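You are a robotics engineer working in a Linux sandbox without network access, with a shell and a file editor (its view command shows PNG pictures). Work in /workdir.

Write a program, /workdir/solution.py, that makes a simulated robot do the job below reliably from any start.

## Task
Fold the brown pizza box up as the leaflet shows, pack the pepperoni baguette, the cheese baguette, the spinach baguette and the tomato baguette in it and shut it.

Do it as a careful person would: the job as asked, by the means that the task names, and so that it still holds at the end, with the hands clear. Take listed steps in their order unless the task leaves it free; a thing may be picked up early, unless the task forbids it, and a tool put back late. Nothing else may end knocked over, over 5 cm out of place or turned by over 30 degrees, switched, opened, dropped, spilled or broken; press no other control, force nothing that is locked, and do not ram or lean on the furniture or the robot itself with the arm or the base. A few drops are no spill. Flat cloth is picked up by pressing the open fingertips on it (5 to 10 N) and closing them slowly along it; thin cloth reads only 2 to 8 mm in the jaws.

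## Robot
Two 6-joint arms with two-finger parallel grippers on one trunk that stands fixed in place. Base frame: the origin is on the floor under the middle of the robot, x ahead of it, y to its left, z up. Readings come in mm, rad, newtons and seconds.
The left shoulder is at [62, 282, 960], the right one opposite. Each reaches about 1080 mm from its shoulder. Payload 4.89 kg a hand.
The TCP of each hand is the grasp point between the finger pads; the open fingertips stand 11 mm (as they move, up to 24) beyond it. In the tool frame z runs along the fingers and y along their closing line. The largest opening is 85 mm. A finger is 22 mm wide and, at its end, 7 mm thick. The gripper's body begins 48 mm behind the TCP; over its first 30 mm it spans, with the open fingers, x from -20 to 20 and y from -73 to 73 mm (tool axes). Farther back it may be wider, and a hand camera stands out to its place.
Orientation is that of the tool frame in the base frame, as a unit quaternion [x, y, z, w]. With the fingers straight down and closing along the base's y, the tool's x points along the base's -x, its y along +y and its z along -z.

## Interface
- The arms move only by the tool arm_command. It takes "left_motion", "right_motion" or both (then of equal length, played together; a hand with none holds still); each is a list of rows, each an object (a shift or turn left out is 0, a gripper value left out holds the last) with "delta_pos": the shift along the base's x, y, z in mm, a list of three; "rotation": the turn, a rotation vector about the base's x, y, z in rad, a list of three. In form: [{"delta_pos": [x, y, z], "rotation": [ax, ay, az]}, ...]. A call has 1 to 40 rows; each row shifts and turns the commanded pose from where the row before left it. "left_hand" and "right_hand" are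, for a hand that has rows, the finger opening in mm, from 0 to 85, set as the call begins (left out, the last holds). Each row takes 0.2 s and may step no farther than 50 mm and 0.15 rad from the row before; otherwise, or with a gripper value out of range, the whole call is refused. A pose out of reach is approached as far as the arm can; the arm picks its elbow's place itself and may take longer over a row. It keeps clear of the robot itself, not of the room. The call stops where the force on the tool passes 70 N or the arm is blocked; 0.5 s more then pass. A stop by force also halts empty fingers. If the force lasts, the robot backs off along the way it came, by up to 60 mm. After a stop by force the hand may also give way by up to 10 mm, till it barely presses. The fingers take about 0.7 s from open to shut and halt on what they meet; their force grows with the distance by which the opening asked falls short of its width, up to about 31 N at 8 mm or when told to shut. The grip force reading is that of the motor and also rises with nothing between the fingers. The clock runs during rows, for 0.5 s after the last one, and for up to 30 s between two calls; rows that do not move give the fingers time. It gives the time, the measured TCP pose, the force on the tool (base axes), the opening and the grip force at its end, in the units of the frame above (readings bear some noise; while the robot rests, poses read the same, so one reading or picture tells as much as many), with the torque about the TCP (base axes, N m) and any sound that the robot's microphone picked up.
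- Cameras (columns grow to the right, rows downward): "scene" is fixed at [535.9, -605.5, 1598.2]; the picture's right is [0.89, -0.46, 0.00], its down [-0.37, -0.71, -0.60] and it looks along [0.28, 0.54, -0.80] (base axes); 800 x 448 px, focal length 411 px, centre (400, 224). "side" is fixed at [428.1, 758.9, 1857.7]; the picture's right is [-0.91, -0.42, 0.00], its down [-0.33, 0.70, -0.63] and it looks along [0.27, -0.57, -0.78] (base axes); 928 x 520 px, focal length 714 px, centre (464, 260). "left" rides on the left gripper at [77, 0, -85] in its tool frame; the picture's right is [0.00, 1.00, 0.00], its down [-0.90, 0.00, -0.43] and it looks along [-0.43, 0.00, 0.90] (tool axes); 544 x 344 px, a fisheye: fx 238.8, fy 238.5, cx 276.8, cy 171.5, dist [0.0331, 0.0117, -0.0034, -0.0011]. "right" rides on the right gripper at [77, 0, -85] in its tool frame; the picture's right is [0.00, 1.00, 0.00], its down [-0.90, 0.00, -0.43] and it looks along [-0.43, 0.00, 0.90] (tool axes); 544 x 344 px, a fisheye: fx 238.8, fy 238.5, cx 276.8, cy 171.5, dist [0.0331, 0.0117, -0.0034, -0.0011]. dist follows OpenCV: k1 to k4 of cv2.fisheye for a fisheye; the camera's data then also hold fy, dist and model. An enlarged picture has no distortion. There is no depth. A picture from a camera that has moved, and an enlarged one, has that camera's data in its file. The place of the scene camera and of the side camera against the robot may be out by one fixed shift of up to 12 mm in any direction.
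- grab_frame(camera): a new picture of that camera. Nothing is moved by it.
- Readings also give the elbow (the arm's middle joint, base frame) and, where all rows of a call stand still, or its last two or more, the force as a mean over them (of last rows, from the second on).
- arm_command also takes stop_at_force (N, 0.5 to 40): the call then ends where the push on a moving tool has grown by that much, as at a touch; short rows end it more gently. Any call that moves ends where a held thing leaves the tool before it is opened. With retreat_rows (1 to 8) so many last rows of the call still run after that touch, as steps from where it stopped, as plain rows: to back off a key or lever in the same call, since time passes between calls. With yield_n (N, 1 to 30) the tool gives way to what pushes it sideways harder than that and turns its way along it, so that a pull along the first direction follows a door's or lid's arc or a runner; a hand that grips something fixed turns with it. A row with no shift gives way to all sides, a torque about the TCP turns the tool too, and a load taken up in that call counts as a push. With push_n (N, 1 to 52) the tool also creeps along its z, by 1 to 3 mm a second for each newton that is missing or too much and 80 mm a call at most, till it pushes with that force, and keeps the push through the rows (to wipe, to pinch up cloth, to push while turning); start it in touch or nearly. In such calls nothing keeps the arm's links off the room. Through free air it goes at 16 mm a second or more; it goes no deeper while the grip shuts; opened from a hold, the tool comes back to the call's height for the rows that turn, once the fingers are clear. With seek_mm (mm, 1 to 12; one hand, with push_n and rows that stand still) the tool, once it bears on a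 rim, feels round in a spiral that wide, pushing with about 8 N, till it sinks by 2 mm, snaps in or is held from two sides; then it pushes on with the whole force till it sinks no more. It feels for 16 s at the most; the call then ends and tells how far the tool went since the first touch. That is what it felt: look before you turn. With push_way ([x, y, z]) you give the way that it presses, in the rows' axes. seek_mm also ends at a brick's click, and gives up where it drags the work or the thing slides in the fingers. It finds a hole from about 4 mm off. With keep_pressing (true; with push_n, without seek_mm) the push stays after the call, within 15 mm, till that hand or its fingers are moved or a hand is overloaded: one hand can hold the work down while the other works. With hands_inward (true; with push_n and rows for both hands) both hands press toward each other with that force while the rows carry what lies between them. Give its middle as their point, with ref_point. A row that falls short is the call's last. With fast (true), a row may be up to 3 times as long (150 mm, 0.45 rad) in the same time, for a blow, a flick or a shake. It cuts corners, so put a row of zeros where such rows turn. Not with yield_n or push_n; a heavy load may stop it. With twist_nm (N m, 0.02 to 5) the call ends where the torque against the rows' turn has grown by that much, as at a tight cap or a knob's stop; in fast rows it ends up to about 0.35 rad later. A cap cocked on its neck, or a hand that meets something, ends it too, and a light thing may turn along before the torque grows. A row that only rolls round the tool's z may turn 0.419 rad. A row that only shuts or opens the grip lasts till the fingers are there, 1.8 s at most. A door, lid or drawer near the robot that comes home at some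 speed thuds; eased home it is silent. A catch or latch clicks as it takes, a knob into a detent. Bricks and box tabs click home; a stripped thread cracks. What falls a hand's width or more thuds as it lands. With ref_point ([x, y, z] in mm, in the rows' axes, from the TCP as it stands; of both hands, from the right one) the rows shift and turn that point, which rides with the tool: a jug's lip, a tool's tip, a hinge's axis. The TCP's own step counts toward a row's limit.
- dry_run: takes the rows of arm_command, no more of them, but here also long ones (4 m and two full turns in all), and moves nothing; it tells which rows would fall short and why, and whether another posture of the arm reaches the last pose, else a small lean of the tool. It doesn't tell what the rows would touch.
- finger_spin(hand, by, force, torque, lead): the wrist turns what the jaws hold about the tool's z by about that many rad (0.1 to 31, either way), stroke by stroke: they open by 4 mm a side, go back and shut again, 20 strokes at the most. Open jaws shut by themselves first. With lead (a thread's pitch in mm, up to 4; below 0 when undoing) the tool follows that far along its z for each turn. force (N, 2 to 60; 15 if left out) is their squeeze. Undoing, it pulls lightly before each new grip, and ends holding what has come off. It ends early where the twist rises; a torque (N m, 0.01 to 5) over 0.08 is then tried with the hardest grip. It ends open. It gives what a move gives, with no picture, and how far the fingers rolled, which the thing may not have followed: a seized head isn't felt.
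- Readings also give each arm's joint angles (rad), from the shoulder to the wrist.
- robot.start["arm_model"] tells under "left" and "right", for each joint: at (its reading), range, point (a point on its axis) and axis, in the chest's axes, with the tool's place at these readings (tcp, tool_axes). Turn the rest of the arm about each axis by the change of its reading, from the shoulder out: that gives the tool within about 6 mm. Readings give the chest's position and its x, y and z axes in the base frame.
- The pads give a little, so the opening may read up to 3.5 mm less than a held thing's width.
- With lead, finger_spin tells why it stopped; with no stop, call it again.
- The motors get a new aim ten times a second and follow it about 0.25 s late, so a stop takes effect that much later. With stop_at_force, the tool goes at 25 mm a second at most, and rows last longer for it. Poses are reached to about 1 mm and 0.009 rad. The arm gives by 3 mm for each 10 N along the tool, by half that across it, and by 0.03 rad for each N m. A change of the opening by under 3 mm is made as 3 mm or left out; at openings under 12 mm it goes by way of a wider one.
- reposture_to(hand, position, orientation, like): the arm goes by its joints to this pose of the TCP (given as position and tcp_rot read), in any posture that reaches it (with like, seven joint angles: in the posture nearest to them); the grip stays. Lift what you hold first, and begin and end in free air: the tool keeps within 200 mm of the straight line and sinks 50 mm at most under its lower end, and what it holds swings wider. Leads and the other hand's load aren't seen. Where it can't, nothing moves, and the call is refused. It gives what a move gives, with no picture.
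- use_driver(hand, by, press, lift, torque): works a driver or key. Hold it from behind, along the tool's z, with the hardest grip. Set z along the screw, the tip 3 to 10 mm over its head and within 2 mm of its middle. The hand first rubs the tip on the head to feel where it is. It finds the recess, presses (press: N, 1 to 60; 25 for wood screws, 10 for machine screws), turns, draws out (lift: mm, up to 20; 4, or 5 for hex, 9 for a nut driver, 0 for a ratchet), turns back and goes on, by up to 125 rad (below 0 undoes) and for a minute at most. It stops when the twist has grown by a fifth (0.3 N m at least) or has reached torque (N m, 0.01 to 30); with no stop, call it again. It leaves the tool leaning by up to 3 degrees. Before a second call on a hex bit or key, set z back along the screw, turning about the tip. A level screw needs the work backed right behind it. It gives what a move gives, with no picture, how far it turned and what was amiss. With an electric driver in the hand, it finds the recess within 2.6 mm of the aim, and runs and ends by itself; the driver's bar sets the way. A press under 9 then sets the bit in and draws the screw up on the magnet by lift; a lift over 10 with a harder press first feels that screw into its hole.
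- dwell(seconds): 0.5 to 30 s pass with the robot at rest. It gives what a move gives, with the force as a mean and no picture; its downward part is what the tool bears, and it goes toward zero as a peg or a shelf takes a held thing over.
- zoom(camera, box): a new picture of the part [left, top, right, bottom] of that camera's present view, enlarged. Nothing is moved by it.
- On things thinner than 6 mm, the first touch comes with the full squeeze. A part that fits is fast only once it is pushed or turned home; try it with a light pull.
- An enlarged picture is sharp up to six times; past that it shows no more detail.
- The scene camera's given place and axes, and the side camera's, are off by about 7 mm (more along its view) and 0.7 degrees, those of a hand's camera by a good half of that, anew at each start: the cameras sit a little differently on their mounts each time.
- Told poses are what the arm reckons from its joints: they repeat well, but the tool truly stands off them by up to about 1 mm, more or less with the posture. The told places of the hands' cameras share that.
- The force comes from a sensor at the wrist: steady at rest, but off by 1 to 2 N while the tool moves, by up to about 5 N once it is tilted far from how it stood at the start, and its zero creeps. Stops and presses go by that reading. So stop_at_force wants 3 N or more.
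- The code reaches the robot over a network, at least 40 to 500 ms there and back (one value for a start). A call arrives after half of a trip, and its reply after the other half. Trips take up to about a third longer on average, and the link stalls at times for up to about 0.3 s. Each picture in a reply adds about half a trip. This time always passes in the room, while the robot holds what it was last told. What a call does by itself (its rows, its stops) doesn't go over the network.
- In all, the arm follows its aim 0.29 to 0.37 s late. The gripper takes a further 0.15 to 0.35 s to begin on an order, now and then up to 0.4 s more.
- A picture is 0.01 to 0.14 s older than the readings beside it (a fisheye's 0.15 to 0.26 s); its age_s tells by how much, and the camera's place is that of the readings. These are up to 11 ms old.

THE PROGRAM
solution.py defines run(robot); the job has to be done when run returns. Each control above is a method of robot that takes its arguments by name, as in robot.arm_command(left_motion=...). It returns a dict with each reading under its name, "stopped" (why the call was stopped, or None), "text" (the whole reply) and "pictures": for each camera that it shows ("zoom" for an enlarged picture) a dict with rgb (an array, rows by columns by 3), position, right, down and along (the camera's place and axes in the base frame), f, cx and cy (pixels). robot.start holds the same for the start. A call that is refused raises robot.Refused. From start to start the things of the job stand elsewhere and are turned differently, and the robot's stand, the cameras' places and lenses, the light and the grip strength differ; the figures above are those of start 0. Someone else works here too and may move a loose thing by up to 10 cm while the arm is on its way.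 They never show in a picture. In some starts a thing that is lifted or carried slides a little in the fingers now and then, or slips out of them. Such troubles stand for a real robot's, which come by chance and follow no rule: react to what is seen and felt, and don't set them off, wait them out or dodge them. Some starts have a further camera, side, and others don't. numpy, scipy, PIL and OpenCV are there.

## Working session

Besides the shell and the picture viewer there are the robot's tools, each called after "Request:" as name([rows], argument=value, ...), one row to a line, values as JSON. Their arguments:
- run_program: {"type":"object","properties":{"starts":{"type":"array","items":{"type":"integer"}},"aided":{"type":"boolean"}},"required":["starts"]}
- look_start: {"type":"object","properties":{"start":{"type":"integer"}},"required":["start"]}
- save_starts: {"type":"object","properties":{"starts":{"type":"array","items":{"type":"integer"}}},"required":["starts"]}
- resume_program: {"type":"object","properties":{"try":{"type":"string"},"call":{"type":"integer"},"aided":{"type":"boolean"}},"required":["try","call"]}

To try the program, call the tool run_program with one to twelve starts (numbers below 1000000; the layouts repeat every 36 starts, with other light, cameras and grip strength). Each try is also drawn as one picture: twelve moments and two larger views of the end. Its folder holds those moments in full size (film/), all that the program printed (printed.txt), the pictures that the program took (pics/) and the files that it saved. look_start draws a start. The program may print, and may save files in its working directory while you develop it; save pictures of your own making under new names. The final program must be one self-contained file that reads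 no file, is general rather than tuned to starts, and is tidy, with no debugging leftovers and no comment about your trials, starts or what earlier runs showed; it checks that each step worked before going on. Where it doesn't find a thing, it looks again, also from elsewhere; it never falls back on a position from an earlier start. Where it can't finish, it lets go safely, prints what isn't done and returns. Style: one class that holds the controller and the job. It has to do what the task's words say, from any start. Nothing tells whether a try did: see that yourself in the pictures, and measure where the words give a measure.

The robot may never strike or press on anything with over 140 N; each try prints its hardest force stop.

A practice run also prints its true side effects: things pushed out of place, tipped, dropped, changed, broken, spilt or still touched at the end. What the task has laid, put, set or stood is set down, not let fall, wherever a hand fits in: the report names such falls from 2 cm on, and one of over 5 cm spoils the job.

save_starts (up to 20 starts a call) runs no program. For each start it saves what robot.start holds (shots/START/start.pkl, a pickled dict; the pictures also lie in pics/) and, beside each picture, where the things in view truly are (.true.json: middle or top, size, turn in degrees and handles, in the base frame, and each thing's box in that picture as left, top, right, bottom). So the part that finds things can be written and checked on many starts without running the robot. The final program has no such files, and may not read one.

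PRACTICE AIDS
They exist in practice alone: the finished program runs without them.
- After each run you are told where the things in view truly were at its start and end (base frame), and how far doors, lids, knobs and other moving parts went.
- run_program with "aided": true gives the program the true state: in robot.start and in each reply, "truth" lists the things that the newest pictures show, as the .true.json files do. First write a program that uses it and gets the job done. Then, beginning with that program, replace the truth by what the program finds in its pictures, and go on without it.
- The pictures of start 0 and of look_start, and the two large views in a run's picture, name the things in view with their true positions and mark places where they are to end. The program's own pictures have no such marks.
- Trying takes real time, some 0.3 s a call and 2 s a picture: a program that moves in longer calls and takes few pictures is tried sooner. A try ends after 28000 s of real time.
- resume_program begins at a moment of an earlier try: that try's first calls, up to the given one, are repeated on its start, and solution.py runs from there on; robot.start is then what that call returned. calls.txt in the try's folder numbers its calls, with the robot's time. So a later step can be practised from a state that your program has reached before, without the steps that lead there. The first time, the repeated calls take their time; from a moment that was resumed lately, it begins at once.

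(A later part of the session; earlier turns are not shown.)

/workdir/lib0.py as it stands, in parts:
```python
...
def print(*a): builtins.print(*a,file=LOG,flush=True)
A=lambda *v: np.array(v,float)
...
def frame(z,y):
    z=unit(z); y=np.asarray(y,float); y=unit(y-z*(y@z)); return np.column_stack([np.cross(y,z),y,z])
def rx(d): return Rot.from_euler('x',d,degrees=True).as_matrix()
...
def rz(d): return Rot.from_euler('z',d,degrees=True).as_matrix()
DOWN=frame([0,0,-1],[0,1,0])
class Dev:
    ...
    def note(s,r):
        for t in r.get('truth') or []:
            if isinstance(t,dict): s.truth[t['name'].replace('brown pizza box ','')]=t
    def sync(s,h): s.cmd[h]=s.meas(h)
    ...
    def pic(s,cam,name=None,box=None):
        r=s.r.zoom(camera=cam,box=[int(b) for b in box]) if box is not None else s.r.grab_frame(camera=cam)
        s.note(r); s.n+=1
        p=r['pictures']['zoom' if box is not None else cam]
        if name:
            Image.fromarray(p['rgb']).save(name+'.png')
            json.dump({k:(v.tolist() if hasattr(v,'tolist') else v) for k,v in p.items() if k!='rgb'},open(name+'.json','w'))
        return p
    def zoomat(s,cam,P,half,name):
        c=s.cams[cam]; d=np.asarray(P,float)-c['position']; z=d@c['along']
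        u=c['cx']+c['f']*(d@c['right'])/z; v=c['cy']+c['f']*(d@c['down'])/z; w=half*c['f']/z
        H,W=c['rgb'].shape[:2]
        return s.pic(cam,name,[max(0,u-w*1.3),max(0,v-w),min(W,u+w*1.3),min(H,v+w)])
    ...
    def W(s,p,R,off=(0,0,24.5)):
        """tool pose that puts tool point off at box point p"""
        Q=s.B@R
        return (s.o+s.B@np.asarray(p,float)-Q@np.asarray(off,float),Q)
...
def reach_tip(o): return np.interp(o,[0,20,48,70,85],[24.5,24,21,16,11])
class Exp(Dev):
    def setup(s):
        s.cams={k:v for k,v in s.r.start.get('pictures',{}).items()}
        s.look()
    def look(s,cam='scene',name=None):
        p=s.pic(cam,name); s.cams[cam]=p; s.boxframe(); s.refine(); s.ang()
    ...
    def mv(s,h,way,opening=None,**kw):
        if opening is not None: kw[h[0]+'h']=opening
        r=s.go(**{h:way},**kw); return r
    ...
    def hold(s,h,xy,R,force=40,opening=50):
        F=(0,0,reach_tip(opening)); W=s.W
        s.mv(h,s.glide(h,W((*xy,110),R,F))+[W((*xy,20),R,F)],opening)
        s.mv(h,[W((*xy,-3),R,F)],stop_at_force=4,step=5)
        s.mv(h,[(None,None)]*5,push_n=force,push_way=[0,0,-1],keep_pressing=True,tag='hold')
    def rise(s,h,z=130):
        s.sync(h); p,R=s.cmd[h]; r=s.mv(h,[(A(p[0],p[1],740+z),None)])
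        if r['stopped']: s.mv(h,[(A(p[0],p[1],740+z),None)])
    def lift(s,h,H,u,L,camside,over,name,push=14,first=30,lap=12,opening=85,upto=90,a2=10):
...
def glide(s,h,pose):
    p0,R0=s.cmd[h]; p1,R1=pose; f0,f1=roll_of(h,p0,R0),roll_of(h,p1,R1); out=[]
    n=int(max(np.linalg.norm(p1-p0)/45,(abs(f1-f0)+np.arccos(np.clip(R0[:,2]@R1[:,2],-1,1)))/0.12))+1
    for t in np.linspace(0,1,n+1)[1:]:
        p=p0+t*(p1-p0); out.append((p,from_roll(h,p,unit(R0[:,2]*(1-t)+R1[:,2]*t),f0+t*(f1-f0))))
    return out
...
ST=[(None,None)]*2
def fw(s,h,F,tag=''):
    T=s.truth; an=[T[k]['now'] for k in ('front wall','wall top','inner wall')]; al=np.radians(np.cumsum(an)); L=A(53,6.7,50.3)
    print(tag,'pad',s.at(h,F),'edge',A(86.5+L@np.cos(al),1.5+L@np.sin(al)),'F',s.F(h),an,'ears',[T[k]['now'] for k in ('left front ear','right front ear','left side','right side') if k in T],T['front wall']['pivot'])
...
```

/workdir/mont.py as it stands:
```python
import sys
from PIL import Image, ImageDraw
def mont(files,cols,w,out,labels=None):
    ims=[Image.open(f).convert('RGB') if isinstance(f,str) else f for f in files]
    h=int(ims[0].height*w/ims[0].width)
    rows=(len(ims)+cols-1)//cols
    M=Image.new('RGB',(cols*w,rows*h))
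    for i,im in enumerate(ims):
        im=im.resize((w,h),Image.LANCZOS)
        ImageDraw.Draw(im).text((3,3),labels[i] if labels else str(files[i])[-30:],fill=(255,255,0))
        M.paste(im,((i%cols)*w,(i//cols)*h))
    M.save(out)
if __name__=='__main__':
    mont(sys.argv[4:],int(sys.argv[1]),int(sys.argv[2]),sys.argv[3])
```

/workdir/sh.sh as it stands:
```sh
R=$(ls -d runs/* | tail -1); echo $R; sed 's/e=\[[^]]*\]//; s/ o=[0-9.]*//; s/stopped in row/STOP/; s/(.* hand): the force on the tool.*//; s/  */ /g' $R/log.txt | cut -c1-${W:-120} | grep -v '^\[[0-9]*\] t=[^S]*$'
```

```bash
cd /workdir && W=170 sh sh.sh| grep -v STOP; cd $(ls -d runs/* | tail -1) && python3 ../../mont.py 3 500 ../../v/m.png fa.png fb.png fc.png
```

```text
runs/024_start14
 ang lbe=80 rbe=82 lfe=78 ls=85 rs=85 rfe=79 [718, -111, 741, 172]
 ang lbe=80 rbe=82 lfe=78 ls=85 rs=85 rfe=79 [718, -111, 741, 172]
edge [ -0.3 195.3 0.5] 4.8 1 12.0
s1 pad [ -0.1 176. 52.9] edge [177.8 53.1] F [-1.1 7.9 2.6] [11.6, 21.9, 14.3] ears [77.6, 79.3, 85.3, 84.9] [730.0, -26.0, 742.0]
back pad [ -0.5 200. 1.2] edge [196.3 6.4] F [-0.4 0.1 0.1] [0.1, 5.7, -1.1] ears [77.6, 79.3, 85.3, 84.9] [730.0, -26.0, 742.0]
0 pad [ -0.6 194.2 1.6] edge [196.2 6.9] F [-0.3 10.6 0.6] [0.0, 6.3, -1.0] ears [77.6, 79.3, 85.3, 84.9] [730.0, -27.0, 742.0]
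45 pad [ -0.3 155.7 71.1] edge [156.3 75.1] F [0.3 4.6 0.9] [23.2, 32.9, 13.7] ears [77.6, 79.3, 85.3, 84.9] [730.0, -27.0, 742.0]
90 pad [-0.7 85.7 85.6] edge [83.9 88.6] F [-0.2 3.1 2.3] [52.6, 64.0, 12.6] ears [81.2, 81.9, 81.8, 82.7] [730.0, -27.0, 742.0]
110 pad [-0.5 59.1 76.2] edge [55.9 77. ] F [-0.3 1.4 3.1] [68.1, 73.8, 11.9] ears [84.7, 85.0, 80.6, 81.6] [730.0, -27.0, 742.0]
122 pad [-0.5 45.7 66.7] edge [40.4 66.7] F [-1.9 0.4 4.9] [79.9, 76.5, 11.7] ears [100.8, 98.7, 81.9, 82.5] [730.0, -27.0, 741.0]
dwell pad [-0.5 45.7 66.7] edge [40.3 66.1] F [-1.9 0.4 4.9] [79.9, 77.3, 11.5] ears [101.1, 98.9, 82.3, 82.8] [730.0, -27.0, 741.0]
[15] out t=229.5 l tip=[ -0.4 124.8 128.1] F=[-0.2 0. 0. ] 
out pad [ -0.4 150. 129.5] edge [125.3 95.4] F [-0.2 -0. 0. ] [44.1, 44.0, 1.3] ears [101.1, 79.5, 82.3, 82.9] [730.0, -27.0, 742.0]
(100, 86) pad [ -0.6 100.1 85.9] edge [89.8 98.7] F [-0.5 1. 0.7] [59.1, 53.6, 2.4] ears [82.2, 82.6, 80.4, 81.1] [730.0, -27.0, 742.0]
 45.6 0.1 []
(75, 81) pad [-0.2 75. 81.2] edge [61.1 90.9] F [-1.6 1.6 1.1] [72.2, 61.3, 3.9] ears [85.5, 85.7, 80.1, 80.7] [730.0, -27.0, 742.0]
 45.6 0.1 []
(58, 70) pad [-0.1 57.5 71.6] edge [41.2 76.7] F [-0.1 1.2 3.8] [82.5, 68.1, 6.7] ears [94.7, 93.9, 80.6, 81.0] [730.0, -27.0, 742.0]
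 46.0 0.6 []
(50, 57) pad [ 0.3 48.4 59.9] edge [30.9 60.6] F [-1.3 -1. 6.6] [89.0, 75.7, 10.3] ears [105.4, 104.4, 85.4, 85.5] [730.0, -27.0, 741.0]
 46.8 2.3 []
(50, 48) pad [ 0.1 48.8 51.2] edge [31.6 47.8] F [-2.1 -0.7 6. ] [88.3, 88.7, 11.0] ears [100.0, 99.8, 90.1, 90.1] [730.0, -27.0, 741.0]
 44.9 1.6 []
(54, 40) pad [ 0.1 51.5 44.8] edge [34.9 38.4] F [-1. -2.7 9.1] [87.0, 94.0, 17.5] ears [94.4, 94.5, 91.5, 91.5] [730.0, -27.0, 741.0]
 39.1 3.6 []
(59, 33) pad [ 0.1 56. 36.2] edge [41.7 25. ] F [ 0. -6. 5.4] [87.3, 90.7, 38.2] ears [89.5, 89.5, 89.9, 91.4] [731.0, -26.0, 741.0]
 33.6 2.9 []
(65, 27) pad [ 0.3 60.8 31.1] edge [48.3 16.2] F [ 0.6 3.2 -0.4] [88.3, 95.7, 44.8] ears [89.5, 89.5, 89.9, 89.9] [731.0, -26.0, 742.0]
 28.3 5.6 []
(72, 22) pad [ 0.2 68.4 27.7] edge [61. 7.6] F [-0.7 -4.2 5.3] [88.8, 97.2, 60.6] ears [89.5, 89.5, 90.0, 90.0] [731.0, -26.0, 741.0]
 19.9 3.4 []
(78, 18) pad [ 0.6 72.3 25.9] edge [62.6 7. ] F [ 2. -9.1 9. ] [88.9, 96.8, 63.0] ears [89.6, 89.6, 90.0, 90.0] [731.0, -26.0, 741.0]
 19.6 16.1 []
(83, 18) pad [ 0.6 78.4 25.5] edge [62.7 7. ] F [-1.7 -8. 9.5] [88.9, 96.3, 63.7] ears [89.5, 89.6, 90.0, 90.0] [731.0, -26.0, 741.0]
 19.6 23.3 []
end pad [ 0.5 78.4 25.5] edge [62.9 6.9] F [-1.8 -5.7 9.4] [88.9, 96.0, 64.2] ears [89.5, 89.5, 90.0, 90.0] [731.0, -26.0, 741.0]
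 19.2 22.5 []
open pad [ 0.7 62.6 28.2] edge [53.1 12.4] F [-0.2 -1.3 2.6] [88.5, 94.4, 53.2] ears [89.5, 89.5, 90.0, 90.0] [731.0, -26.0, 742.0]
 30.8 1.4 []
up pad [ -0.1 67. 121.7] edge [78.2 79.5] F [-0.5 0.2 -0.4] [50.7, 56.2, 35.6] ears [84.3, 84.5, 86.4, 86.6] [731.0, -26.0, 742.0]
 30.4 0.1 []
```

View /workdir/v/m.png

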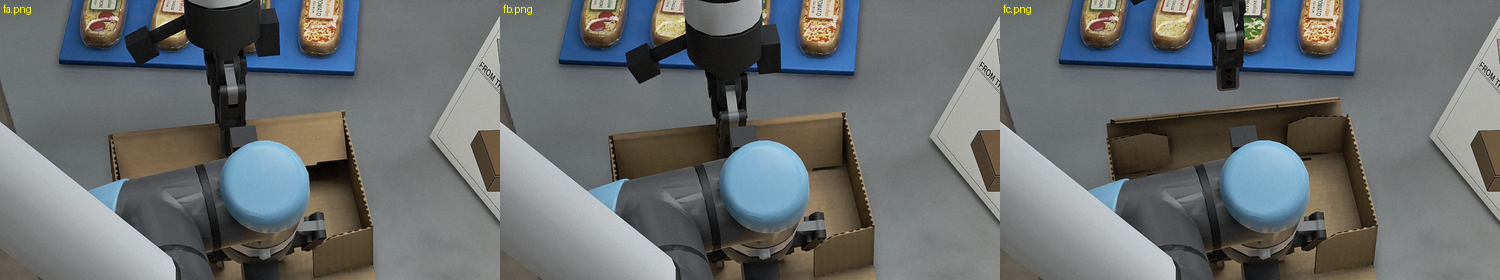

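```bash
cd /workdir
sed -n 76,82p runs/024_start14/calls.txt
cat > e9.py <<'EOF'
def run(robot):
    d=Exp(robot); d.setup(); W=d.W; d.look('side'); d.pic('left')
    R0=frame([0,0,-1],np.cross([0,0,-1],[-1,0,0])); sg=np.sign(R0[1,1])
    def U(y,z,lam,w): return W((0,y,z),rx(-lam)@R0,(0,-sg*w/2,reach_tip(w)))
    def show(w,tag): d.fw('left',(0,-sg*w/2,reach_tip(w)),tag); r=d.last; print('     ',r['left_opening'],r['left_finger_force'],[l[:80] for l in r['text'].split('\n') if 'sound' in l or 'click' in l])
    d.mv('left',[U(150,120,30,58),U(140,88,30,58)],58)
    for y,z,lam,w in ((95,90,30,58),(68,86,30,58),(49,74,25,58),(39,57,20,58),(41,40,14,53),(48,27,8,45),(58,17,3,34),(68,13,0,23),(76,11,0,12),(83,11,0,0)):
        d.mv('left',[U(y,z,lam,w)]+ST,w,step=6); show(w,(y,z))
    d.mv('left',ST*2); show(w,'end')
    d.zoomat('side',d.o+d.B@A(0,70,40),140,'fb')
    d.mv('left',ST*2,30); show(30,'open')
    d.rise('left',150); show(30,'up')
    d.zoomat('side',d.o+d.B@A(0,70,40),140,'fc')
EOF
cat lib0.py e9.py > solution.py
```

```text
76 221.5 s arm_command
77 227.2 s dwell
78 229.5 s arm_command
79 231.4 s arm_command
80 234.1 s arm_command
81 236.3 s arm_command
82 238.4 s arm_command
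```

Request:
resume_program(try="024_start14", call=78, aided=true)

```text
start 14: the program ran to its end; ended at 258 s after 19 calls; force stops 0; side effects: snack box is still touched; picture: runs/025_start14/film.png
truly, at the start (base frame, mm): brown pizza box middle [713.0, -110.0, 741.0], turned 172.0 degrees; pepperoni baguette middle [664.0, 251.0, 757.0], turned -108.0 degrees; brown pizza box inside top [713.0, -112.0, 743.0], turned 172.0 degrees; cheese baguette middle [739.0, 224.0, 757.0], turned -113.0 degrees; spinach baguette middle [814.0, 196.0, 757.0], turned -109.0 degrees; tomato baguette middle [889.0, 168.0, 757.0], turned -111.0 degrees; brown pizza box right back ear middle [553.0, -201.0, 741.0], turned to 0.0 degrees (shut 90.0, open 0.0); brown pizza box right side middle [569.0, -89.0, 741.0], turned to 0.0 degrees (shut 90.0, open 0.0); brown pizza box right lid wing middle [547.0, -313.0, 741.0], turned to 0.0 degrees (shut 90.0, open 0.0); brown pizza box back wall middle [697.0, -223.0, 741.0], turned to -0.0 degrees (shut 90.0, open 0.0); brown pizza box right front ear middle [586.0, 22.0, 741.0], turned to -0.0 degrees (shut 90.0, open 0.0); brown pizza box lid middle [681.0, -329.0, 741.0], turned to 0.0 degrees (shut 90.0, open 0.0); baguette board middle [777.0, 210.0, 744.0], turned -110.0 degrees; brown pizza box front wall middle [730.0, 2.0, 741.0], turned to -0.0 degrees (shut 90.0, open 0.0); brown pizza box inner wall middle [738.0, 60.0, 741.0], turned to -0.0 degrees (shut 90.0, open 0.0); brown pizza box wall top middle [734.0, 31.0, 741.0], turned to -0.0 degrees (shut 90.0, open 0.0)
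truly, at the end (base frame, mm): brown pizza box middle [719.0, -112.0, 741.0], turned 172.0 degrees; pepperoni baguette middle [664.0, 251.0, 757.0], turned -108.0 degrees; brown pizza box inside top [719.0, -113.0, 743.0], turned 172.0 degrees; cheese baguette middle [739.0, 224.0, 757.0], turned -113.0 degrees; spinach baguette middle [814.0, 196.0, 757.0], turned -109.0 degrees; tomato baguette middle [889.0, 168.0, 757.0], turned -111.0 degrees; brown pizza box back wall middle [704.0, -224.0, 742.0], turned to 0.0 degrees (shut 90.0, open 0.0); brown pizza box inner wall middle [732.0, -17.0, 802.0], turned to 43.3 degrees (shut 90.0, open 0.0); brown pizza box left back ear middle [798.0, -212.0, 770.0], turned to 80.3 degrees (shut 90.0, open 0.0); brown pizza box right back ear middle [616.0, -186.0, 770.0], turned to 81.7 degrees (shut 90.0, open 0.0); brown pizza box wall top middle [735.0, 6.0, 786.0], turned to 55.8 degrees (shut 90.0, open 0.0); brown pizza box front wall middle [733.0, -9.0, 762.0], turned to 50.4 degrees (shut 90.0, open 0.0); brown pizza box left side middle [839.0, -128.0, 768.0], turned to 86.4 degrees (shut 90.0, open 0.0); brown pizza box right side middle [599.0, -95.0, 768.0], turned to 86.6 degrees (shut 90.0, open 0.0); brown pizza box right front ear middle [640.0, -14.0, 770.0], turned to 84.5 degrees (shut 90.0, open 0.0); brown pizza box left front ear middle [821.0, -39.0, 770.0], turned to 84.3 degrees (shut 90.0, open 0.0)
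truly, parts that move: brown pizza box right back ear turns from 90 (shut) to 0 (open) degrees: 0 at the start, 0 to 81.7 on the way, 81.7 at the end; brown pizza box right side turns from 90 (shut) to 0 (open) degrees: 0 at the start, 0 to 90 on the way, 86.6 at the end; brown pizza box right lid wing turns from 90 (shut) to 0 (open) degrees: 0 at the start, 0 to 0 on the way, 0 at the end; brown pizza box back wall turns from 90 (shut) to 0 (open) degrees: -0 at the start, -0 to -0 on the way, 0 at the end; brown pizza box right front ear turns from 90 (shut) to 0 (open) degrees: -0 at the start, -0 to 103.8 on the way, 84.5 at the end; brown pizza box lid turns from 90 (shut) to 0 (open) degrees: 0 at the start, 0 to 0 on the way, -0 at the end; brown pizza box front wall turns from 90 (shut) to 0 (open) degrees: -0 at the start, -0 to 91.3 on the way, 50.4 at the end; brown pizza box inner wall turns from 90 (shut) to 0 (open) degrees: -0 at the start, -1.1 to 77 on the way, 43.3 at the end
```

```bash
cd /workdir && W=170 sh sh.sh| grep -v STOP; cd $(ls -d runs/* | tail -1) && python3 ../../mont.py 2 500 ../../v/m.png fb.png fc.png
```

```text
runs/025_start14
 ang iw=1 lbe=80 rbe=82 wt=44 fw=44 ls=82 rs=83 rfe=80 [718, -112, 741, 172]
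 ang iw=1 lbe=80 rbe=82 wt=44 fw=44 ls=82 rs=83 rfe=80 [718, -112, 741, 172]
(95, 90) pad [-0. 95.4 90.1] edge [85. 98.6] F [-1.3 1.6 0.9] [61.8, 53.8, 2.5] ears [82.8, 83.2, 80.2, 80.9] [730.0, -27.0, 742.0]
 57.6 0.1 []
(68, 86) pad [-0.1 68.5 85.5] edge [56.7 91.6] F [-1.9 1.9 0.5] [76.7, 57.8, 3.3] ears [86.5, 86.7, 80.1, 80.8] [730.0, -27.0, 742.0]
 57.6 0.1 []
(49, 74) pad [-0. 49.6 74.9] edge [36.9 78. ] F [-1.8 1.2 2.5] [87.5, 62.8, 6.0] ears [98.5, 97.7, 81.1, 81.5] [730.0, -27.0, 742.0]
 58.0 0.7 []
(39, 57) pad [ 0.1 39.9 60.2] edge [28.8 60.1] F [-1.5 1.6 8.1] [91.3, 69.0, 15.9] ears [104.8, 103.8, 85.1, 85.1] [730.0, -27.0, 741.0]
 59.2 2.3 []
(41, 40) pad [-0.2 41.5 40.8] edge [32.3 36.5] F [-1.5 0.6 3.7] [90.5, 91.0, 19.3] ears [90.0, 90.0, 89.4, 89.4] [730.0, -27.0, 742.0]
 53.5 0.9 []
(48, 27) pad [-0.1 47.7 29.9] edge [40. 23.9] F [-0.4 -1.8 5.9] [89.2, 97.6, 29.5] ears [89.6, 89.6, 90.0, 90.0] [730.0, -27.0, 741.0]
 45.6 2.4 []
(58, 17) pad [ 0.2 57. 19.9] edge [51.8 12.4] F [ 0.5 -2.9 5.7] [89.3, 97.6, 48.3] ears [89.6, 89.6, 90.0, 90.0] [731.0, -27.0, 741.0]
 35.2 1.2 []
(68, 13) pad [-0.2 65.8 14.8] edge [62.2 7. ] F [ 0. -5.1 3.4] [89.1, 97.3, 62.0] ears [89.6, 89.6, 90.0, 90.0] [731.0, -26.0, 742.0]
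 24.4 2.9 []
(76, 11) pad [-0. 72. 14.4] edge [64.4 6.9] F [-1.1 -9.8 7.5] [88.9, 91.0, 71.1] ears [89.5, 89.5, 90.0, 90.0] [731.0, -26.0, 741.0]
 22.3 22.1 []
(83, 11) pad [ 0.1 78.5 14.1] edge [65.4 6.9] F [ -0.8 -10.8 7.3] [88.8, 88.9, 74.3] ears [89.5, 89.5, 89.9, 89.9] [731.0, -26.0, 741.0]
 21.6 20.2 []
end pad [ 0.2 78.8 13.9] edge [66.1 6.9] F [ -1.3 -10. 6.1] [88.8, 87.3, 76.7] ears [89.5, 89.5, 89.9, 89.9] [731.0, -26.0, 741.0]
 20.8 19.8 []
open pad [ 0.6 63.6 16.3] edge [60.2 9.7] F [-0.4 -1.8 2.5] [88.3, 85.0, 71.7] ears [89.5, 89.5, 89.9, 89.9] [731.0, -26.0, 742.0]
 30.8 0.8 []
up pad [ -0.4 67.9 122.8] edge [75.1 74.3] F [-0.4 -0.4 -0.4] [50.4, 55.8, 43.3] ears [84.3, 84.5, 86.4, 86.6] [731.0, -26.0, 742.0]
 30.4 0.0 []
```

View /workdir/v/m.png

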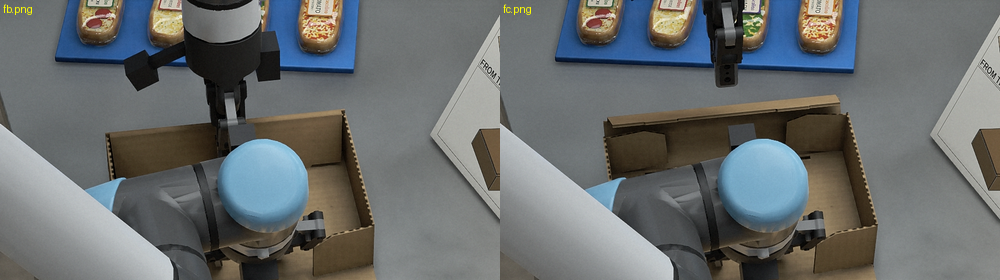

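```bash
cd /workdir && sed -n 86,93p runs/025_start14/calls.txt
cat > hd9.py <<'EOF'
def run(robot):
    d=Exp(robot); d.setup(); W=d.W; d.look('side'); d.pic('left')
    R0=frame([0,0,-1],np.cross([0,0,-1],[-1,0,0])); sg=np.sign(R0[1,1])
    def U(y,z,lam,w): return W((0,y,z),rx(-lam)@R0,(0,-sg*w/2,reach_tip(w)))
    def show(w,tag): d.fw('left',(0,-sg*w/2,reach_tip(w)),tag); r=d.last; print('     ',r['left_opening'],r['left_finger_force'],[l[:80] for l in r['text'].split('\n') if 'sound' in l or 'click' in l or 'hear' in l])
EOF
cat > e9.py <<'EOF'
    for y,z,lam,w in ((65,17,0,30),(69,17,0,30),(73,18,0,30),(77,19,0,30),(81,19,0,30),(85,18,0,30),(88,17,0,30)):
        d.mv('left',[U(y,z,lam,w)]+ST,w,step=6); show(w,(y,z))
        if d.truth['inner wall']['now']+d.truth['wall top']['now']>177: break
    print(d.last['text'][:900])
    d.mv('left',[U(66,17,0,30)]+ST); show(30,'back')
    d.rise('left',150); show(30,'up')
    d.zoomat('side',d.o+d.B@A(0,70,40),140,'fc')
EOF
cat lib0.py hd9.py e9.py > solution.py
```

```text
86 241.7 s arm_command
87 243.4 s arm_command
88 245.1 s arm_command
89 246.8 s arm_command
90 248.2 s arm_command
91 249.7 s arm_command
92 251.2 s arm_command
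93 252.8 s arm_command
```

Request:
resume_program(try="025_start14", call=89, aided=true)

```text
start 14: the program ran to its end; ended at 264 s after 13 calls; force stops 0; side effects: snack box is still touched; picture: runs/026_start14/film.png
truly, at the start (base frame, mm): brown pizza box middle [713.0, -110.0, 741.0], turned 172.0 degrees; pepperoni baguette middle [664.0, 251.0, 757.0], turned -108.0 degrees; brown pizza box inside top [713.0, -112.0, 743.0], turned 172.0 degrees; cheese baguette middle [739.0, 224.0, 757.0], turned -113.0 degrees; spinach baguette middle [814.0, 196.0, 757.0], turned -109.0 degrees; tomato baguette middle [889.0, 168.0, 757.0], turned -111.0 degrees; brown pizza box right back ear middle [553.0, -201.0, 741.0], turned to 0.0 degrees (shut 90.0, open 0.0); brown pizza box right side middle [569.0, -89.0, 741.0], turned to 0.0 degrees (shut 90.0, open 0.0); brown pizza box right lid wing middle [547.0, -313.0, 741.0], turned to 0.0 degrees (shut 90.0, open 0.0); brown pizza box back wall middle [697.0, -223.0, 741.0], turned to -0.0 degrees (shut 90.0, open 0.0); brown pizza box right front ear middle [586.0, 22.0, 741.0], turned to -0.0 degrees (shut 90.0, open 0.0); brown pizza box lid middle [681.0, -329.0, 741.0], turned to 0.0 degrees (shut 90.0, open 0.0); baguette board middle [777.0, 210.0, 744.0], turned -110.0 degrees; brown pizza box front wall middle [730.0, 2.0, 741.0], turned to -0.0 degrees (shut 90.0, open 0.0); brown pizza box inner wall middle [738.0, 60.0, 741.0], turned to -0.0 degrees (shut 90.0, open 0.0); brown pizza box wall top middle [734.0, 31.0, 741.0], turned to -0.0 degrees (shut 90.0, open 0.0)
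truly, at the end (base frame, mm): brown pizza box middle [720.0, -106.0, 741.0], turned 172.0 degrees; pepperoni baguette middle [664.0, 251.0, 757.0], turned -108.0 degrees; brown pizza box inside top [719.0, -108.0, 743.0], turned 172.0 degrees; cheese baguette middle [739.0, 224.0, 757.0], turned -113.0 degrees; spinach baguette middle [814.0, 196.0, 757.0], turned -109.0 degrees; tomato baguette middle [889.0, 168.0, 757.0], turned -111.0 degrees; brown pizza box back wall middle [705.0, -219.0, 742.0], turned to 0.2 degrees (shut 90.0, open 0.0); brown pizza box inner wall middle [732.0, -10.0, 804.0], turned to 38.0 degrees (shut 90.0, open 0.0); brown pizza box right back ear middle [617.0, -181.0, 770.0], turned to 81.6 degrees (shut 90.0, open 0.0); brown pizza box left back ear middle [799.0, -206.0, 770.0], turned to 80.3 degrees (shut 90.0, open 0.0); brown pizza box wall top middle [735.0, 12.0, 786.0], turned to 56.7 degrees (shut 90.0, open 0.0); brown pizza box front wall middle [733.0, -4.0, 762.0], turned to 50.4 degrees (shut 90.0, open 0.0); brown pizza box right side middle [600.0, -91.0, 768.0], turned to 86.6 degrees (shut 90.0, open 0.0); brown pizza box left side middle [839.0, -122.0, 768.0], turned to 86.4 degrees (shut 90.0, open 0.0); brown pizza box left front ear middle [822.0, -33.0, 770.0], turned to 84.3 degrees (shut 90.0, open 0.0); brown pizza box right front ear middle [640.0, -9.0, 770.0], turned to 84.5 degrees (shut 90.0, open 0.0)
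truly, parts that move: brown pizza box right back ear turns from 90 (shut) to 0 (open) degrees: 0 at the start, 0 to 81.7 on the way, 81.6 at the end; brown pizza box right side turns from 90 (shut) to 0 (open) degrees: 0 at the start, 0 to 90 on the way, 86.6 at the end; brown pizza box right lid wing turns from 90 (shut) to 0 (open) degrees: 0 at the start, 0 to 0 on the way, 0 at the end; brown pizza box back wall turns from 90 (shut) to 0 (open) degrees: -0 at the start, -0 to 0.2 on the way, 0.2 at the end; brown pizza box right front ear turns from 90 (shut) to 0 (open) degrees: -0 at the start, -0 to 103.8 on the way, 84.5 at the end; brown pizza box lid turns from 90 (shut) to 0 (open) degrees: 0 at the start, 0 to 0 on the way, -0 at the end; brown pizza box front wall turns from 90 (shut) to 0 (open) degrees: -0 at the start, -0 to 91.3 on the way, 50.4 at the end; brown pizza box inner wall turns from 90 (shut) to 0 (open) degrees: -0 at the start, -0 to 68 on the way, 38 at the end
```

```bash
cd /workdir && W=170 sh sh.sh| grep -v STOP
```

```text
runs/026_start14
 ang iw=48 wt=98 fw=89 rfe=90 lfe=90 lbe=80 rbe=82 ls=90 rs=90 [719, -112, 741, 172]
 ang iw=48 wt=98 fw=89 rfe=90 lfe=90 lbe=80 rbe=82 ls=90 rs=90 [719, -112, 741, 172]
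(65, 17) pad [-0.7 64.6 15.3] edge [61.2 7.3] F [-0.9 -3.7 3.5] [89.2, 97.4, 60.7] ears [89.6, 89.6, 90.0, 90.0] [731.0, -26.0, 741.0]
 31.2 2.1 []
(69, 17) pad [-0.7 66.5 14.8] edge [62.6 6.9] F [ 0.7 -8.4 1.9] [88.9, 97.0, 62.8] ears [89.5, 89.5, 90.0, 90.0] [731.0, -26.0, 742.0]
 31.9 3.6 []
(73, 18) pad [-1. 68. 15.3] edge [62.7 7. ] F [ 1.1 -14.6 -1.1] [88.9, 96.3, 63.7] ears [89.5, 89.5, 90.0, 90.0] [731.0, -26.0, 742.0]
 33.6 7.1 []
(77, 19) pad [-0.8 70.4 16.5] edge [62.9 6.9] F [ 0.6 -18.7 -0.7] [88.9, 95.9, 64.3] ears [89.5, 89.5, 90.0, 90.0] [731.0, -25.0, 742.0]
 34.4 9.5 []
(81, 19) pad [-1.2 72.9 17.4] edge [63.1 6.9] F [ -0.3 -21.9 1.5] [88.9, 95.4, 65.0] ears [89.5, 89.5, 90.0, 90.0] [731.0, -23.0, 742.0]
 35.2 10.6 []
(85, 18) pad [-1.1 75.5 17.6] edge [63.3 6.9] F [ 1.3 -26.4 3.8] [88.9, 94.7, 66.0] ears [89.5, 89.5, 89.9, 89.9] [731.0, -21.0, 741.0]
 36.4 13.3 []
(88, 17) pad [-1.4 78.2 18. ] edge [63.8 6.9] F [ -0.6 -27.2 6.3] [88.9, 93.3, 68.0] ears [89.5, 89.5, 89.9, 89.9] [731.0, -19.0, 741.0]
 36.0 13.9 []
t: 259.7
left_position: [730.6, -19.4, 780.6]
left_tcp_rot: [0.071, 0.997, -0.012, 0.0]
left_force: [-4.4, -26.8, 6.3]
left_mean force: [-4.76, -28.16, 6.56]
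left_ft_torque: [-0.58, 0.1, 0.12]
left_opening: 36.0
left_finger_force: 13.9
left_joint angles: [0.405, 0.946, 0.0, 1.126, 2.077, 1.548, 0.264]
left_elbow: [374.1, 277.8, 1209.0]
right_position: [710.1, -173.0, 764.7]
right_tcp_rot: [0.715, 0.625, 0.241, -0.202]
right_force: [-1.4, 15.2, 39.8]
right_mean force: [-0.97, 13.72, 38.51]
right_still pressing with: 40
right_ft_torque: [0.37, -0.04, -0.11]
right_opening: 53.5
right_finger_force: 7.4
right_joint angles: [-0.047, 0.763, 0.0, 1.752, 2.594, 0.937, 1.686]
right_elbow: [352.8, -427.0, 1268.1]
left joints allow a turn about the tool's z of: [3.316, -2.793]
chest position: [-1.1, 0.0, 960.0]
chest axes: [[1.0, 0.0, 0.0012], [0.0, 1.0, 0.0], [-0.0012, 0.0, 1.0]]
back pad [-0.5 66.2 13.7] edge [57.5 10. ] F [-1.3 -2.2 1. ] [88.6, 92.3, 61.1] ears [89.5, 89.5, 89.9, 89.9] [731.0, -19.0, 742.0]
 30.8 1.5 []
up pad [ -0.2 68.1 127.2] edge [77.1 77.5] F [-0.4 0. -0.1] [50.4, 56.7, 38.0] ears [84.3, 84.5, 86.4, 86.6] [731.0, -20.0, 742.0]
 30.0 0.0 []
```

```bash
cd /workdir
cat > e9.py <<'EOF'
    def Q(lam,dz=0,dy=0):
        p,R=p0,Rq; c=p+R@A(0,0,14); Rn=d.B@rx(-lam)@d.B.T@R
        return (c-Rn@A(0,0,14)+d.B@A(0,dy,dz),Rn)
    d.mv('left',ST,0); show(18,'start'); d.sync('left'); p0,Rq=d.cmd['left']
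    for k in range(2):
        d.last=robot.dwell(seconds=5); d.note(d.last); show(18,'dwell')
    for lam in (6,12,0,-6,0,8,0,8,0):
        d.mv('left',[Q(lam,2,-3)]+ST); show(14,f'lam{lam}')
    d.mv('left',ST*2,30); show(30,'open')
    d.rise('left',150); show(30,'up')
EOF
cat lib0.py hd9.py e9.py > solution.py
```

```text
(no output)
```

Request:
resume_program(try="025_start14", call=92, aided=true)

```text
start 14: the program ran to its end; ended at 285 s after 17 calls; force stops 0; side effects: snack box is still touched; picture: runs/027_start14/film.png
truly, at the start (base frame, mm): brown pizza box middle [713.0, -110.0, 741.0], turned 172.0 degrees; pepperoni baguette middle [664.0, 251.0, 757.0], turned -108.0 degrees; brown pizza box inside top [713.0, -112.0, 743.0], turned 172.0 degrees; cheese baguette middle [739.0, 224.0, 757.0], turned -113.0 degrees; spinach baguette middle [814.0, 196.0, 757.0], turned -109.0 degrees; tomato baguette middle [889.0, 168.0, 757.0], turned -111.0 degrees; brown pizza box right back ear middle [553.0, -201.0, 741.0], turned to 0.0 degrees (shut 90.0, open 0.0); brown pizza box right side middle [569.0, -89.0, 741.0], turned to 0.0 degrees (shut 90.0, open 0.0); brown pizza box right lid wing middle [547.0, -313.0, 741.0], turned to 0.0 degrees (shut 90.0, open 0.0); brown pizza box back wall middle [697.0, -223.0, 741.0], turned to -0.0 degrees (shut 90.0, open 0.0); brown pizza box right front ear middle [586.0, 22.0, 741.0], turned to -0.0 degrees (shut 90.0, open 0.0); brown pizza box lid middle [681.0, -329.0, 741.0], turned to 0.0 degrees (shut 90.0, open 0.0); baguette board middle [777.0, 210.0, 744.0], turned -110.0 degrees; brown pizza box front wall middle [730.0, 2.0, 741.0], turned to -0.0 degrees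 (shut 90.0, open 0.0); brown pizza box inner wall middle [738.0, 60.0, 741.0], turned to -0.0 degrees (shut 90.0, open 0.0); brown pizza box wall top middle [734.0, 31.0, 741.0], turned to -0.0 degrees (shut 90.0, open 0.0)
truly, at the end (base frame, mm): brown pizza box middle [719.0, -112.0, 741.0], turned 172.0 degrees; pepperoni baguette middle [664.0, 251.0, 757.0], turned -108.0 degrees; brown pizza box inside top [719.0, -114.0, 743.0], turned 172.0 degrees; cheese baguette middle [739.0, 224.0, 757.0], turned -113.0 degrees; spinach baguette middle [814.0, 196.0, 757.0], turned -109.0 degrees; tomato baguette middle [889.0, 168.0, 757.0], turned -111.0 degrees; brown pizza box back wall middle [704.0, -225.0, 741.0], turned to 0.0 degrees (shut 90.0, open 0.0); brown pizza box right back ear middle [618.0, -187.0, 769.0], turned to 81.7 degrees (shut 90.0, open 0.0); brown pizza box left back ear middle [797.0, -212.0, 769.0], turned to 80.3 degrees (shut 90.0, open 0.0); brown pizza box wall top middle [730.0, -29.0, 795.0], turned to 80.4 degrees (shut 90.0, open 0.0); brown pizza box inner wall middle [730.0, -33.0, 770.0], turned to 98.7 degrees (shut 90.0, open 0.0); brown pizza box front wall middle [731.0, -26.0, 768.0], turned to 89.5 degrees (shut 90.0, open 0.0); brown pizza box right side middle [601.0, -96.0, 768.0], turned to 88.8 degrees (shut 90.0, open 0.0); brown pizza box left side middle [838.0, -128.0, 768.0], turned to 88.8 degrees (shut 90.0, open 0.0); brown pizza box right front ear middle [641.0, -18.0, 769.0], turned to 89.6 degrees (shut 90.0, open 0.0); brown pizza box lid middle [690.0, -332.0, 741.0], turned to -0.0 degrees (shut 90.0, open 0.0)
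truly, parts that move: brown pizza box right back ear turns from 90 (shut) to 0 (open) degrees: 0 at the start, 0 to 81.7 on the way, 81.7 at the end; brown pizza box right side turns from 90 (shut) to 0 (open) degrees: 0 at the start, 0 to 90 on the way, 88.8 at the end; brown pizza box right lid wing turns from 90 (shut) to 0 (open) degrees: 0 at the start, 0 to 0 on the way, 0 at the end; brown pizza box back wall turns from 90 (shut) to 0 (open) degrees: -0 at the start, -0 to -0 on the way, 0 at the end; brown pizza box right front ear turns from 90 (shut) to 0 (open) degrees: -0 at the start, -0 to 89.6 on the way, 89.6 at the end; brown pizza box lid turns from 90 (shut) to 0 (open) degrees: 0 at the start, 0 to 0 on the way, -0 at the end; brown pizza box front wall turns from 90 (shut) to 0 (open) degrees: -0 at the start, -0 to 90.5 on the way, 89.5 at the end; brown pizza box inner wall turns from 90 (shut) to 0 (open) degrees: -0 at the start, -0 to 109.7 on the way, 98.7 at the end
```

```bash
cd /workdir && W=170 sh sh.sh| grep -v STOP
```

```text
runs/027_start14
 ang iw=75 fw=89 wt=89 rfe=90 lbe=80 rbe=82 ls=90 rs=90 [719, -112, 741, 172]
 ang iw=75 fw=89 wt=88 rfe=90 lbe=80 rbe=82 ls=90 rs=90 [719, -112, 741, 172]
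start pad [-0.3 69.5 14.7] edge [66.3 6.9] F [-1.7 -9.7 7. ] [88.8, 86.6, 77.7] ears [89.5, 89.9, 89.9] [731.0, -26.0, 741.0]
 20.8 19.1 []
dwell pad [-0.4 70.8 14.9] edge [69.6 6.9] F [-0.9 -4.5 6.7] [88.9, 79.3, 88.7] ears [89.5, 89.9, 89.9] [731.0, -26.0, 741.0]
 18.0 20.2 []
dwell pad [-0.4 71.4 14.8] edge [71.1 6.8] F [-0.4 -3.4 8.2] [89.0, 76.5, 93.2] ears [89.5, 89.9, 89.9] [731.0, -26.0, 741.0]
 16.8 17.7 []
lam6 pad [-0.3 74. 14.9] edge [73. 6.8] F [0.6 5.2 3.6] [89.2, 73.5, 98.3] ears [89.5, 89.9, 89.9] [731.0, -26.0, 741.0]
 15.1 14.3 []
lam12 pad [-0.3 73.5 16.3] edge [72.6 6.9] F [-1.5 5.2 4.5] [89.1, 73.3, 98.0] ears [89.5, 89.9, 89.9] [731.0, -26.0, 741.0]
 16.1 15.5 []
lam0 pad [-0.5 74.1 14.1] edge [72.9 6.8] F [2.1 2.6 0.4] [89.2, 73.5, 98.2] ears [89.5, 89.6, 89.4] [731.0, -26.0, 742.0]
 15.6 14.5 []
lam-6 pad [-0.2 74.6 13.4] edge [73. 6.8] F [0.7 5. 1.4] [90.5, 71.0, 100.9] ears [89.5, 89.6, 89.4] [731.0, -26.0, 742.0]
 17.2 17.9 []
lam0 pad [-0.1 75.9 14. ] edge [79. 6.6] F [-0.8 8.6 1.6] [90.2, 68.9, 109.7] ears [89.5, 89.2, 89.0] [731.0, -26.0, 742.0]
 10.3 15.3 []
lam8 pad [-0.2 75. 14.8] edge [79.2 6.4] F [-0.7 5.6 3.9] [89.8, 70.9, 108.0] ears [89.5, 88.8, 88.7] [731.0, -26.0, 741.0]
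 12.8 19.8 []
lam0 pad [-0.1 76.2 13.5] edge [80.2 5.4] F [-0.1 8.2 2.3] [90.4, 79.4, 100.9] ears [89.5, 88.8, 88.8] [731.0, -26.0, 742.0]
 9.6 13.1 ['heard: click, click']
lam8 pad [ 0.1 74.8 14.5] edge [79.2 5.5] F [-0.9 5.6 3.8] [89.5, 79.1, 100.0] ears [89.5, 88.8, 88.8] [731.0, -26.0, 741.0]
 12.8 22.5 []
lam0 pad [-0. 76. 12.9] edge [80.2 5.3] F [0.2 8.4 0.4] [90.4, 80.3, 100.1] ears [89.5, 88.8, 88.8] [731.0, -26.0, 742.0]
 9.6 21.9 []
open pad [ 0.3 68.1 13.7] edge [79.1 5.4] F [-0.2 0.2 0.5] [89.5, 80.4, 98.7] ears [89.5, 88.8, 88.8] [731.0, -26.0, 742.0]
 30.4 0.1 []
up pad [ -1.1 64.6 127.3] edge [79.1 5.4] F [-0.4 -0.4 0. ] [89.5, 80.4, 98.7] ears [89.5, 88.8, 88.8] [731.0, -26.0, 742.0]
 30.4 0.0 []
```

```bash
cd /workdir
tail -2 runs/027_start14/calls.txt; ls v | head -50; grep -l -i leaf -r runs/*/solution.py | head; ls runs/00[0-4]*/*.png | head -40
```

```text
108 283.7 s arm_command
109 285.1 s arm_command
a.png
b.png
m.png
runs/003_start13/solution.py
runs/003_start13/blank.png
runs/003_start13/film.png
runs/003_start13/leaf.png
runs/003_start13/leaf1.png
runs/003_start13/leaf2.png
runs/003_start13/leaf3.png
runs/003_start13/leaf4.png
runs/004_start0/film.png
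runs/004_start0/g0.png
runs/004_start0/g46.png
runs/004_start0/g85.png
runs/004_start0/top.png
runs/004_start0/top0.png
runs/004_start0/top1.png
runs/004_start0/top2.png
runs/004_start0/top3.png
```

```bash
cd /workdir && python3 -c "
from PIL import Image
for n in ['leaf','leaf1','leaf2','leaf3','leaf4']: print(n,Image.open('runs/003_start13/%s.png'%n).size)"; python3 mont.py 2 600 v/m.png runs/003_start13/leaf3.png runs/003_start13/leaf4.png
```

```text
leaf (800, 448)
leaf1 (800, 448)
leaf2 (800, 448)
leaf3 (800, 448)
leaf4 (800, 448)
```

View /workdir/v/m.png

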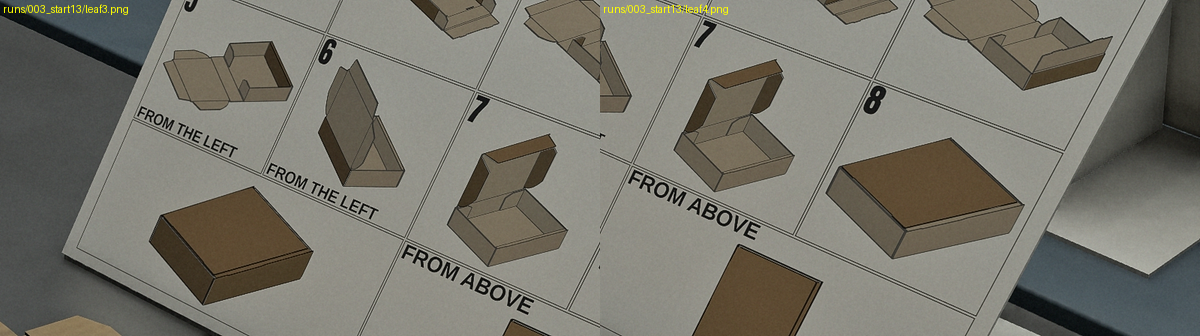

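```bash
cd /workdir
cat > e10.py <<'EOF'
def run(robot):
    d=Exp(robot); d.setup(); W=d.W; d.look('side')
    d.rise('right',220); d.mv('right',d.glide('right',W((-60,-400,220),rz(90)@DOWN)))
    RL=rx(-35)@rz(90)@DOWN
    d.mv('left',d.glide('left',W((0,0,200),RL)))
    d.hold('left',(0,-172),RL)
    d.look('scene'); print(list(d.truth))
    d.lift('right',(0,-303),(0,-1),42.6,(-1,0),172,'flap',opening=40)
    d.pic('right')
    d.lift('right',(-114.6,-250),(-1,0),45.4,(0,-1),125,'rw')
    d.lift('right',(114.6,-250),(1,0),45.4,(0,-1),150,'lw')
    d.rise('left',200); d.rise('right',200)
    d.look('scene','s')
EOF
cat lib0.py e10.py > solution.py
```

```text
(no output)
```

Request:
resume_program(try="027_start14", call=109, aided=true)

```text
start 14: the program ran to its end; ended at 417 s after 47 calls; force stops 0; side effects: none; picture: runs/028_start14/film.png
truly, at the start (base frame, mm): brown pizza box middle [713.0, -110.0, 741.0], turned 172.0 degrees; pepperoni baguette middle [664.0, 251.0, 757.0], turned -108.0 degrees; brown pizza box inside top [713.0, -112.0, 743.0], turned 172.0 degrees; cheese baguette middle [739.0, 224.0, 757.0], turned -113.0 degrees; spinach baguette middle [814.0, 196.0, 757.0], turned -109.0 degrees; tomato baguette middle [889.0, 168.0, 757.0], turned -111.0 degrees; brown pizza box right back ear middle [553.0, -201.0, 741.0], turned to 0.0 degrees (shut 90.0, open 0.0); brown pizza box right side middle [569.0, -89.0, 741.0], turned to 0.0 degrees (shut 90.0, open 0.0); brown pizza box right lid wing middle [547.0, -313.0, 741.0], turned to 0.0 degrees (shut 90.0, open 0.0); brown pizza box back wall middle [697.0, -223.0, 741.0], turned to -0.0 degrees (shut 90.0, open 0.0); brown pizza box right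 front ear middle [586.0, 22.0, 741.0], turned to -0.0 degrees (shut 90.0, open 0.0); brown pizza box lid middle [681.0, -329.0, 741.0], turned to 0.0 degrees (shut 90.0, open 0.0); baguette board middle [777.0, 210.0, 744.0], turned -110.0 degrees; brown pizza box front wall middle [730.0, 2.0, 741.0], turned to -0.0 degrees (shut 90.0, open 0.0); brown pizza box inner wall middle [738.0, 60.0, 741.0], turned to -0.0 degrees (shut 90.0, open 0.0); brown pizza box wall top middle [734.0, 31.0, 741.0], turned to -0.0 degrees (shut 90.0, open 0.0)
truly, at the end (base frame, mm): brown pizza box middle [721.0, -112.0, 742.0], turned 173.0 degrees; pepperoni baguette middle [664.0, 251.0, 757.0], turned -108.0 degrees; brown pizza box inside top [720.0, -114.0, 743.0], turned 173.0 degrees; cheese baguette middle [739.0, 224.0, 757.0], turned -113.0 degrees; spinach baguette middle [814.0, 196.0, 757.0], turned -109.0 degrees; tomato baguette middle [889.0, 168.0, 757.0], turned -111.0 degrees; brown pizza box left lid wing middle [806.0, -350.0, 762.0], turned to 88.8 degrees (shut 90.0, open 0.0); brown pizza box back wall middle [706.0, -225.0, 742.0], turned to -0.0 degrees (shut 90.0, open 0.0); brown pizza box left back ear middle [799.0, -211.0, 769.0], turned to 80.3 degrees (shut 90.0, open 0.0); brown pizza box right back ear middle [620.0, -187.0, 769.0], turned to 81.6 degrees (shut 90.0, open 0.0); brown pizza box lid middle [692.0, -332.0, 741.0], turned to 0.0 degrees (shut 90.0, open 0.0); brown pizza box lid flap middle [682.0, -407.0, 763.0], turned to 103.0 degrees (shut 90.0, open 0.0); brown pizza box right lid wing middle [572.0, -320.0, 761.0], turned to 73.1 degrees (shut 90.0, open 0.0); brown pizza box left side middle [839.0, -128.0, 768.0], turned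 to 88.8 degrees (shut 90.0, open 0.0); brown pizza box right side middle [602.0, -97.0, 768.0], turned to 88.8 degrees (shut 90.0, open 0.0); brown pizza box wall top middle [731.0, -29.0, 795.0], turned to 80.4 degrees (shut 90.0, open 0.0)
truly, parts that move: brown pizza box right back ear turns from 90 (shut) to 0 (open) degrees: 0 at the start, 0 to 81.7 on the way, 81.6 at the end; brown pizza box right side turns from 90 (shut) to 0 (open) degrees: 0 at the start, 0 to 90 on the way, 88.8 at the end; brown pizza box right lid wing turns from 90 (shut) to 0 (open) degrees: 0 at the start, 0 to 124.2 on the way, 73.1 at the end; brown pizza box back wall turns from 90 (shut) to 0 (open) degrees: -0 at the start, -0.1 to -0 on the way, -0 at the end; brown pizza box right front ear turns from 90 (shut) to 0 (open) degrees: -0 at the start, -0 to 90.3 on the way, 89.6 at the end; brown pizza box lid turns from 90 (shut) to 0 (open) degrees: 0 at the start, 0 to 0.1 on the way, 0 at the end; brown pizza box front wall turns from 90 (shut) to 0 (open) degrees: -0 at the start, -0 to 90.5 on the way, 89.5 at the end; brown pizza box inner wall turns from 90 (shut) to 0 (open) degrees: -0 at the start, -0 to 109.7 on the way, 98.7 at the end
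```

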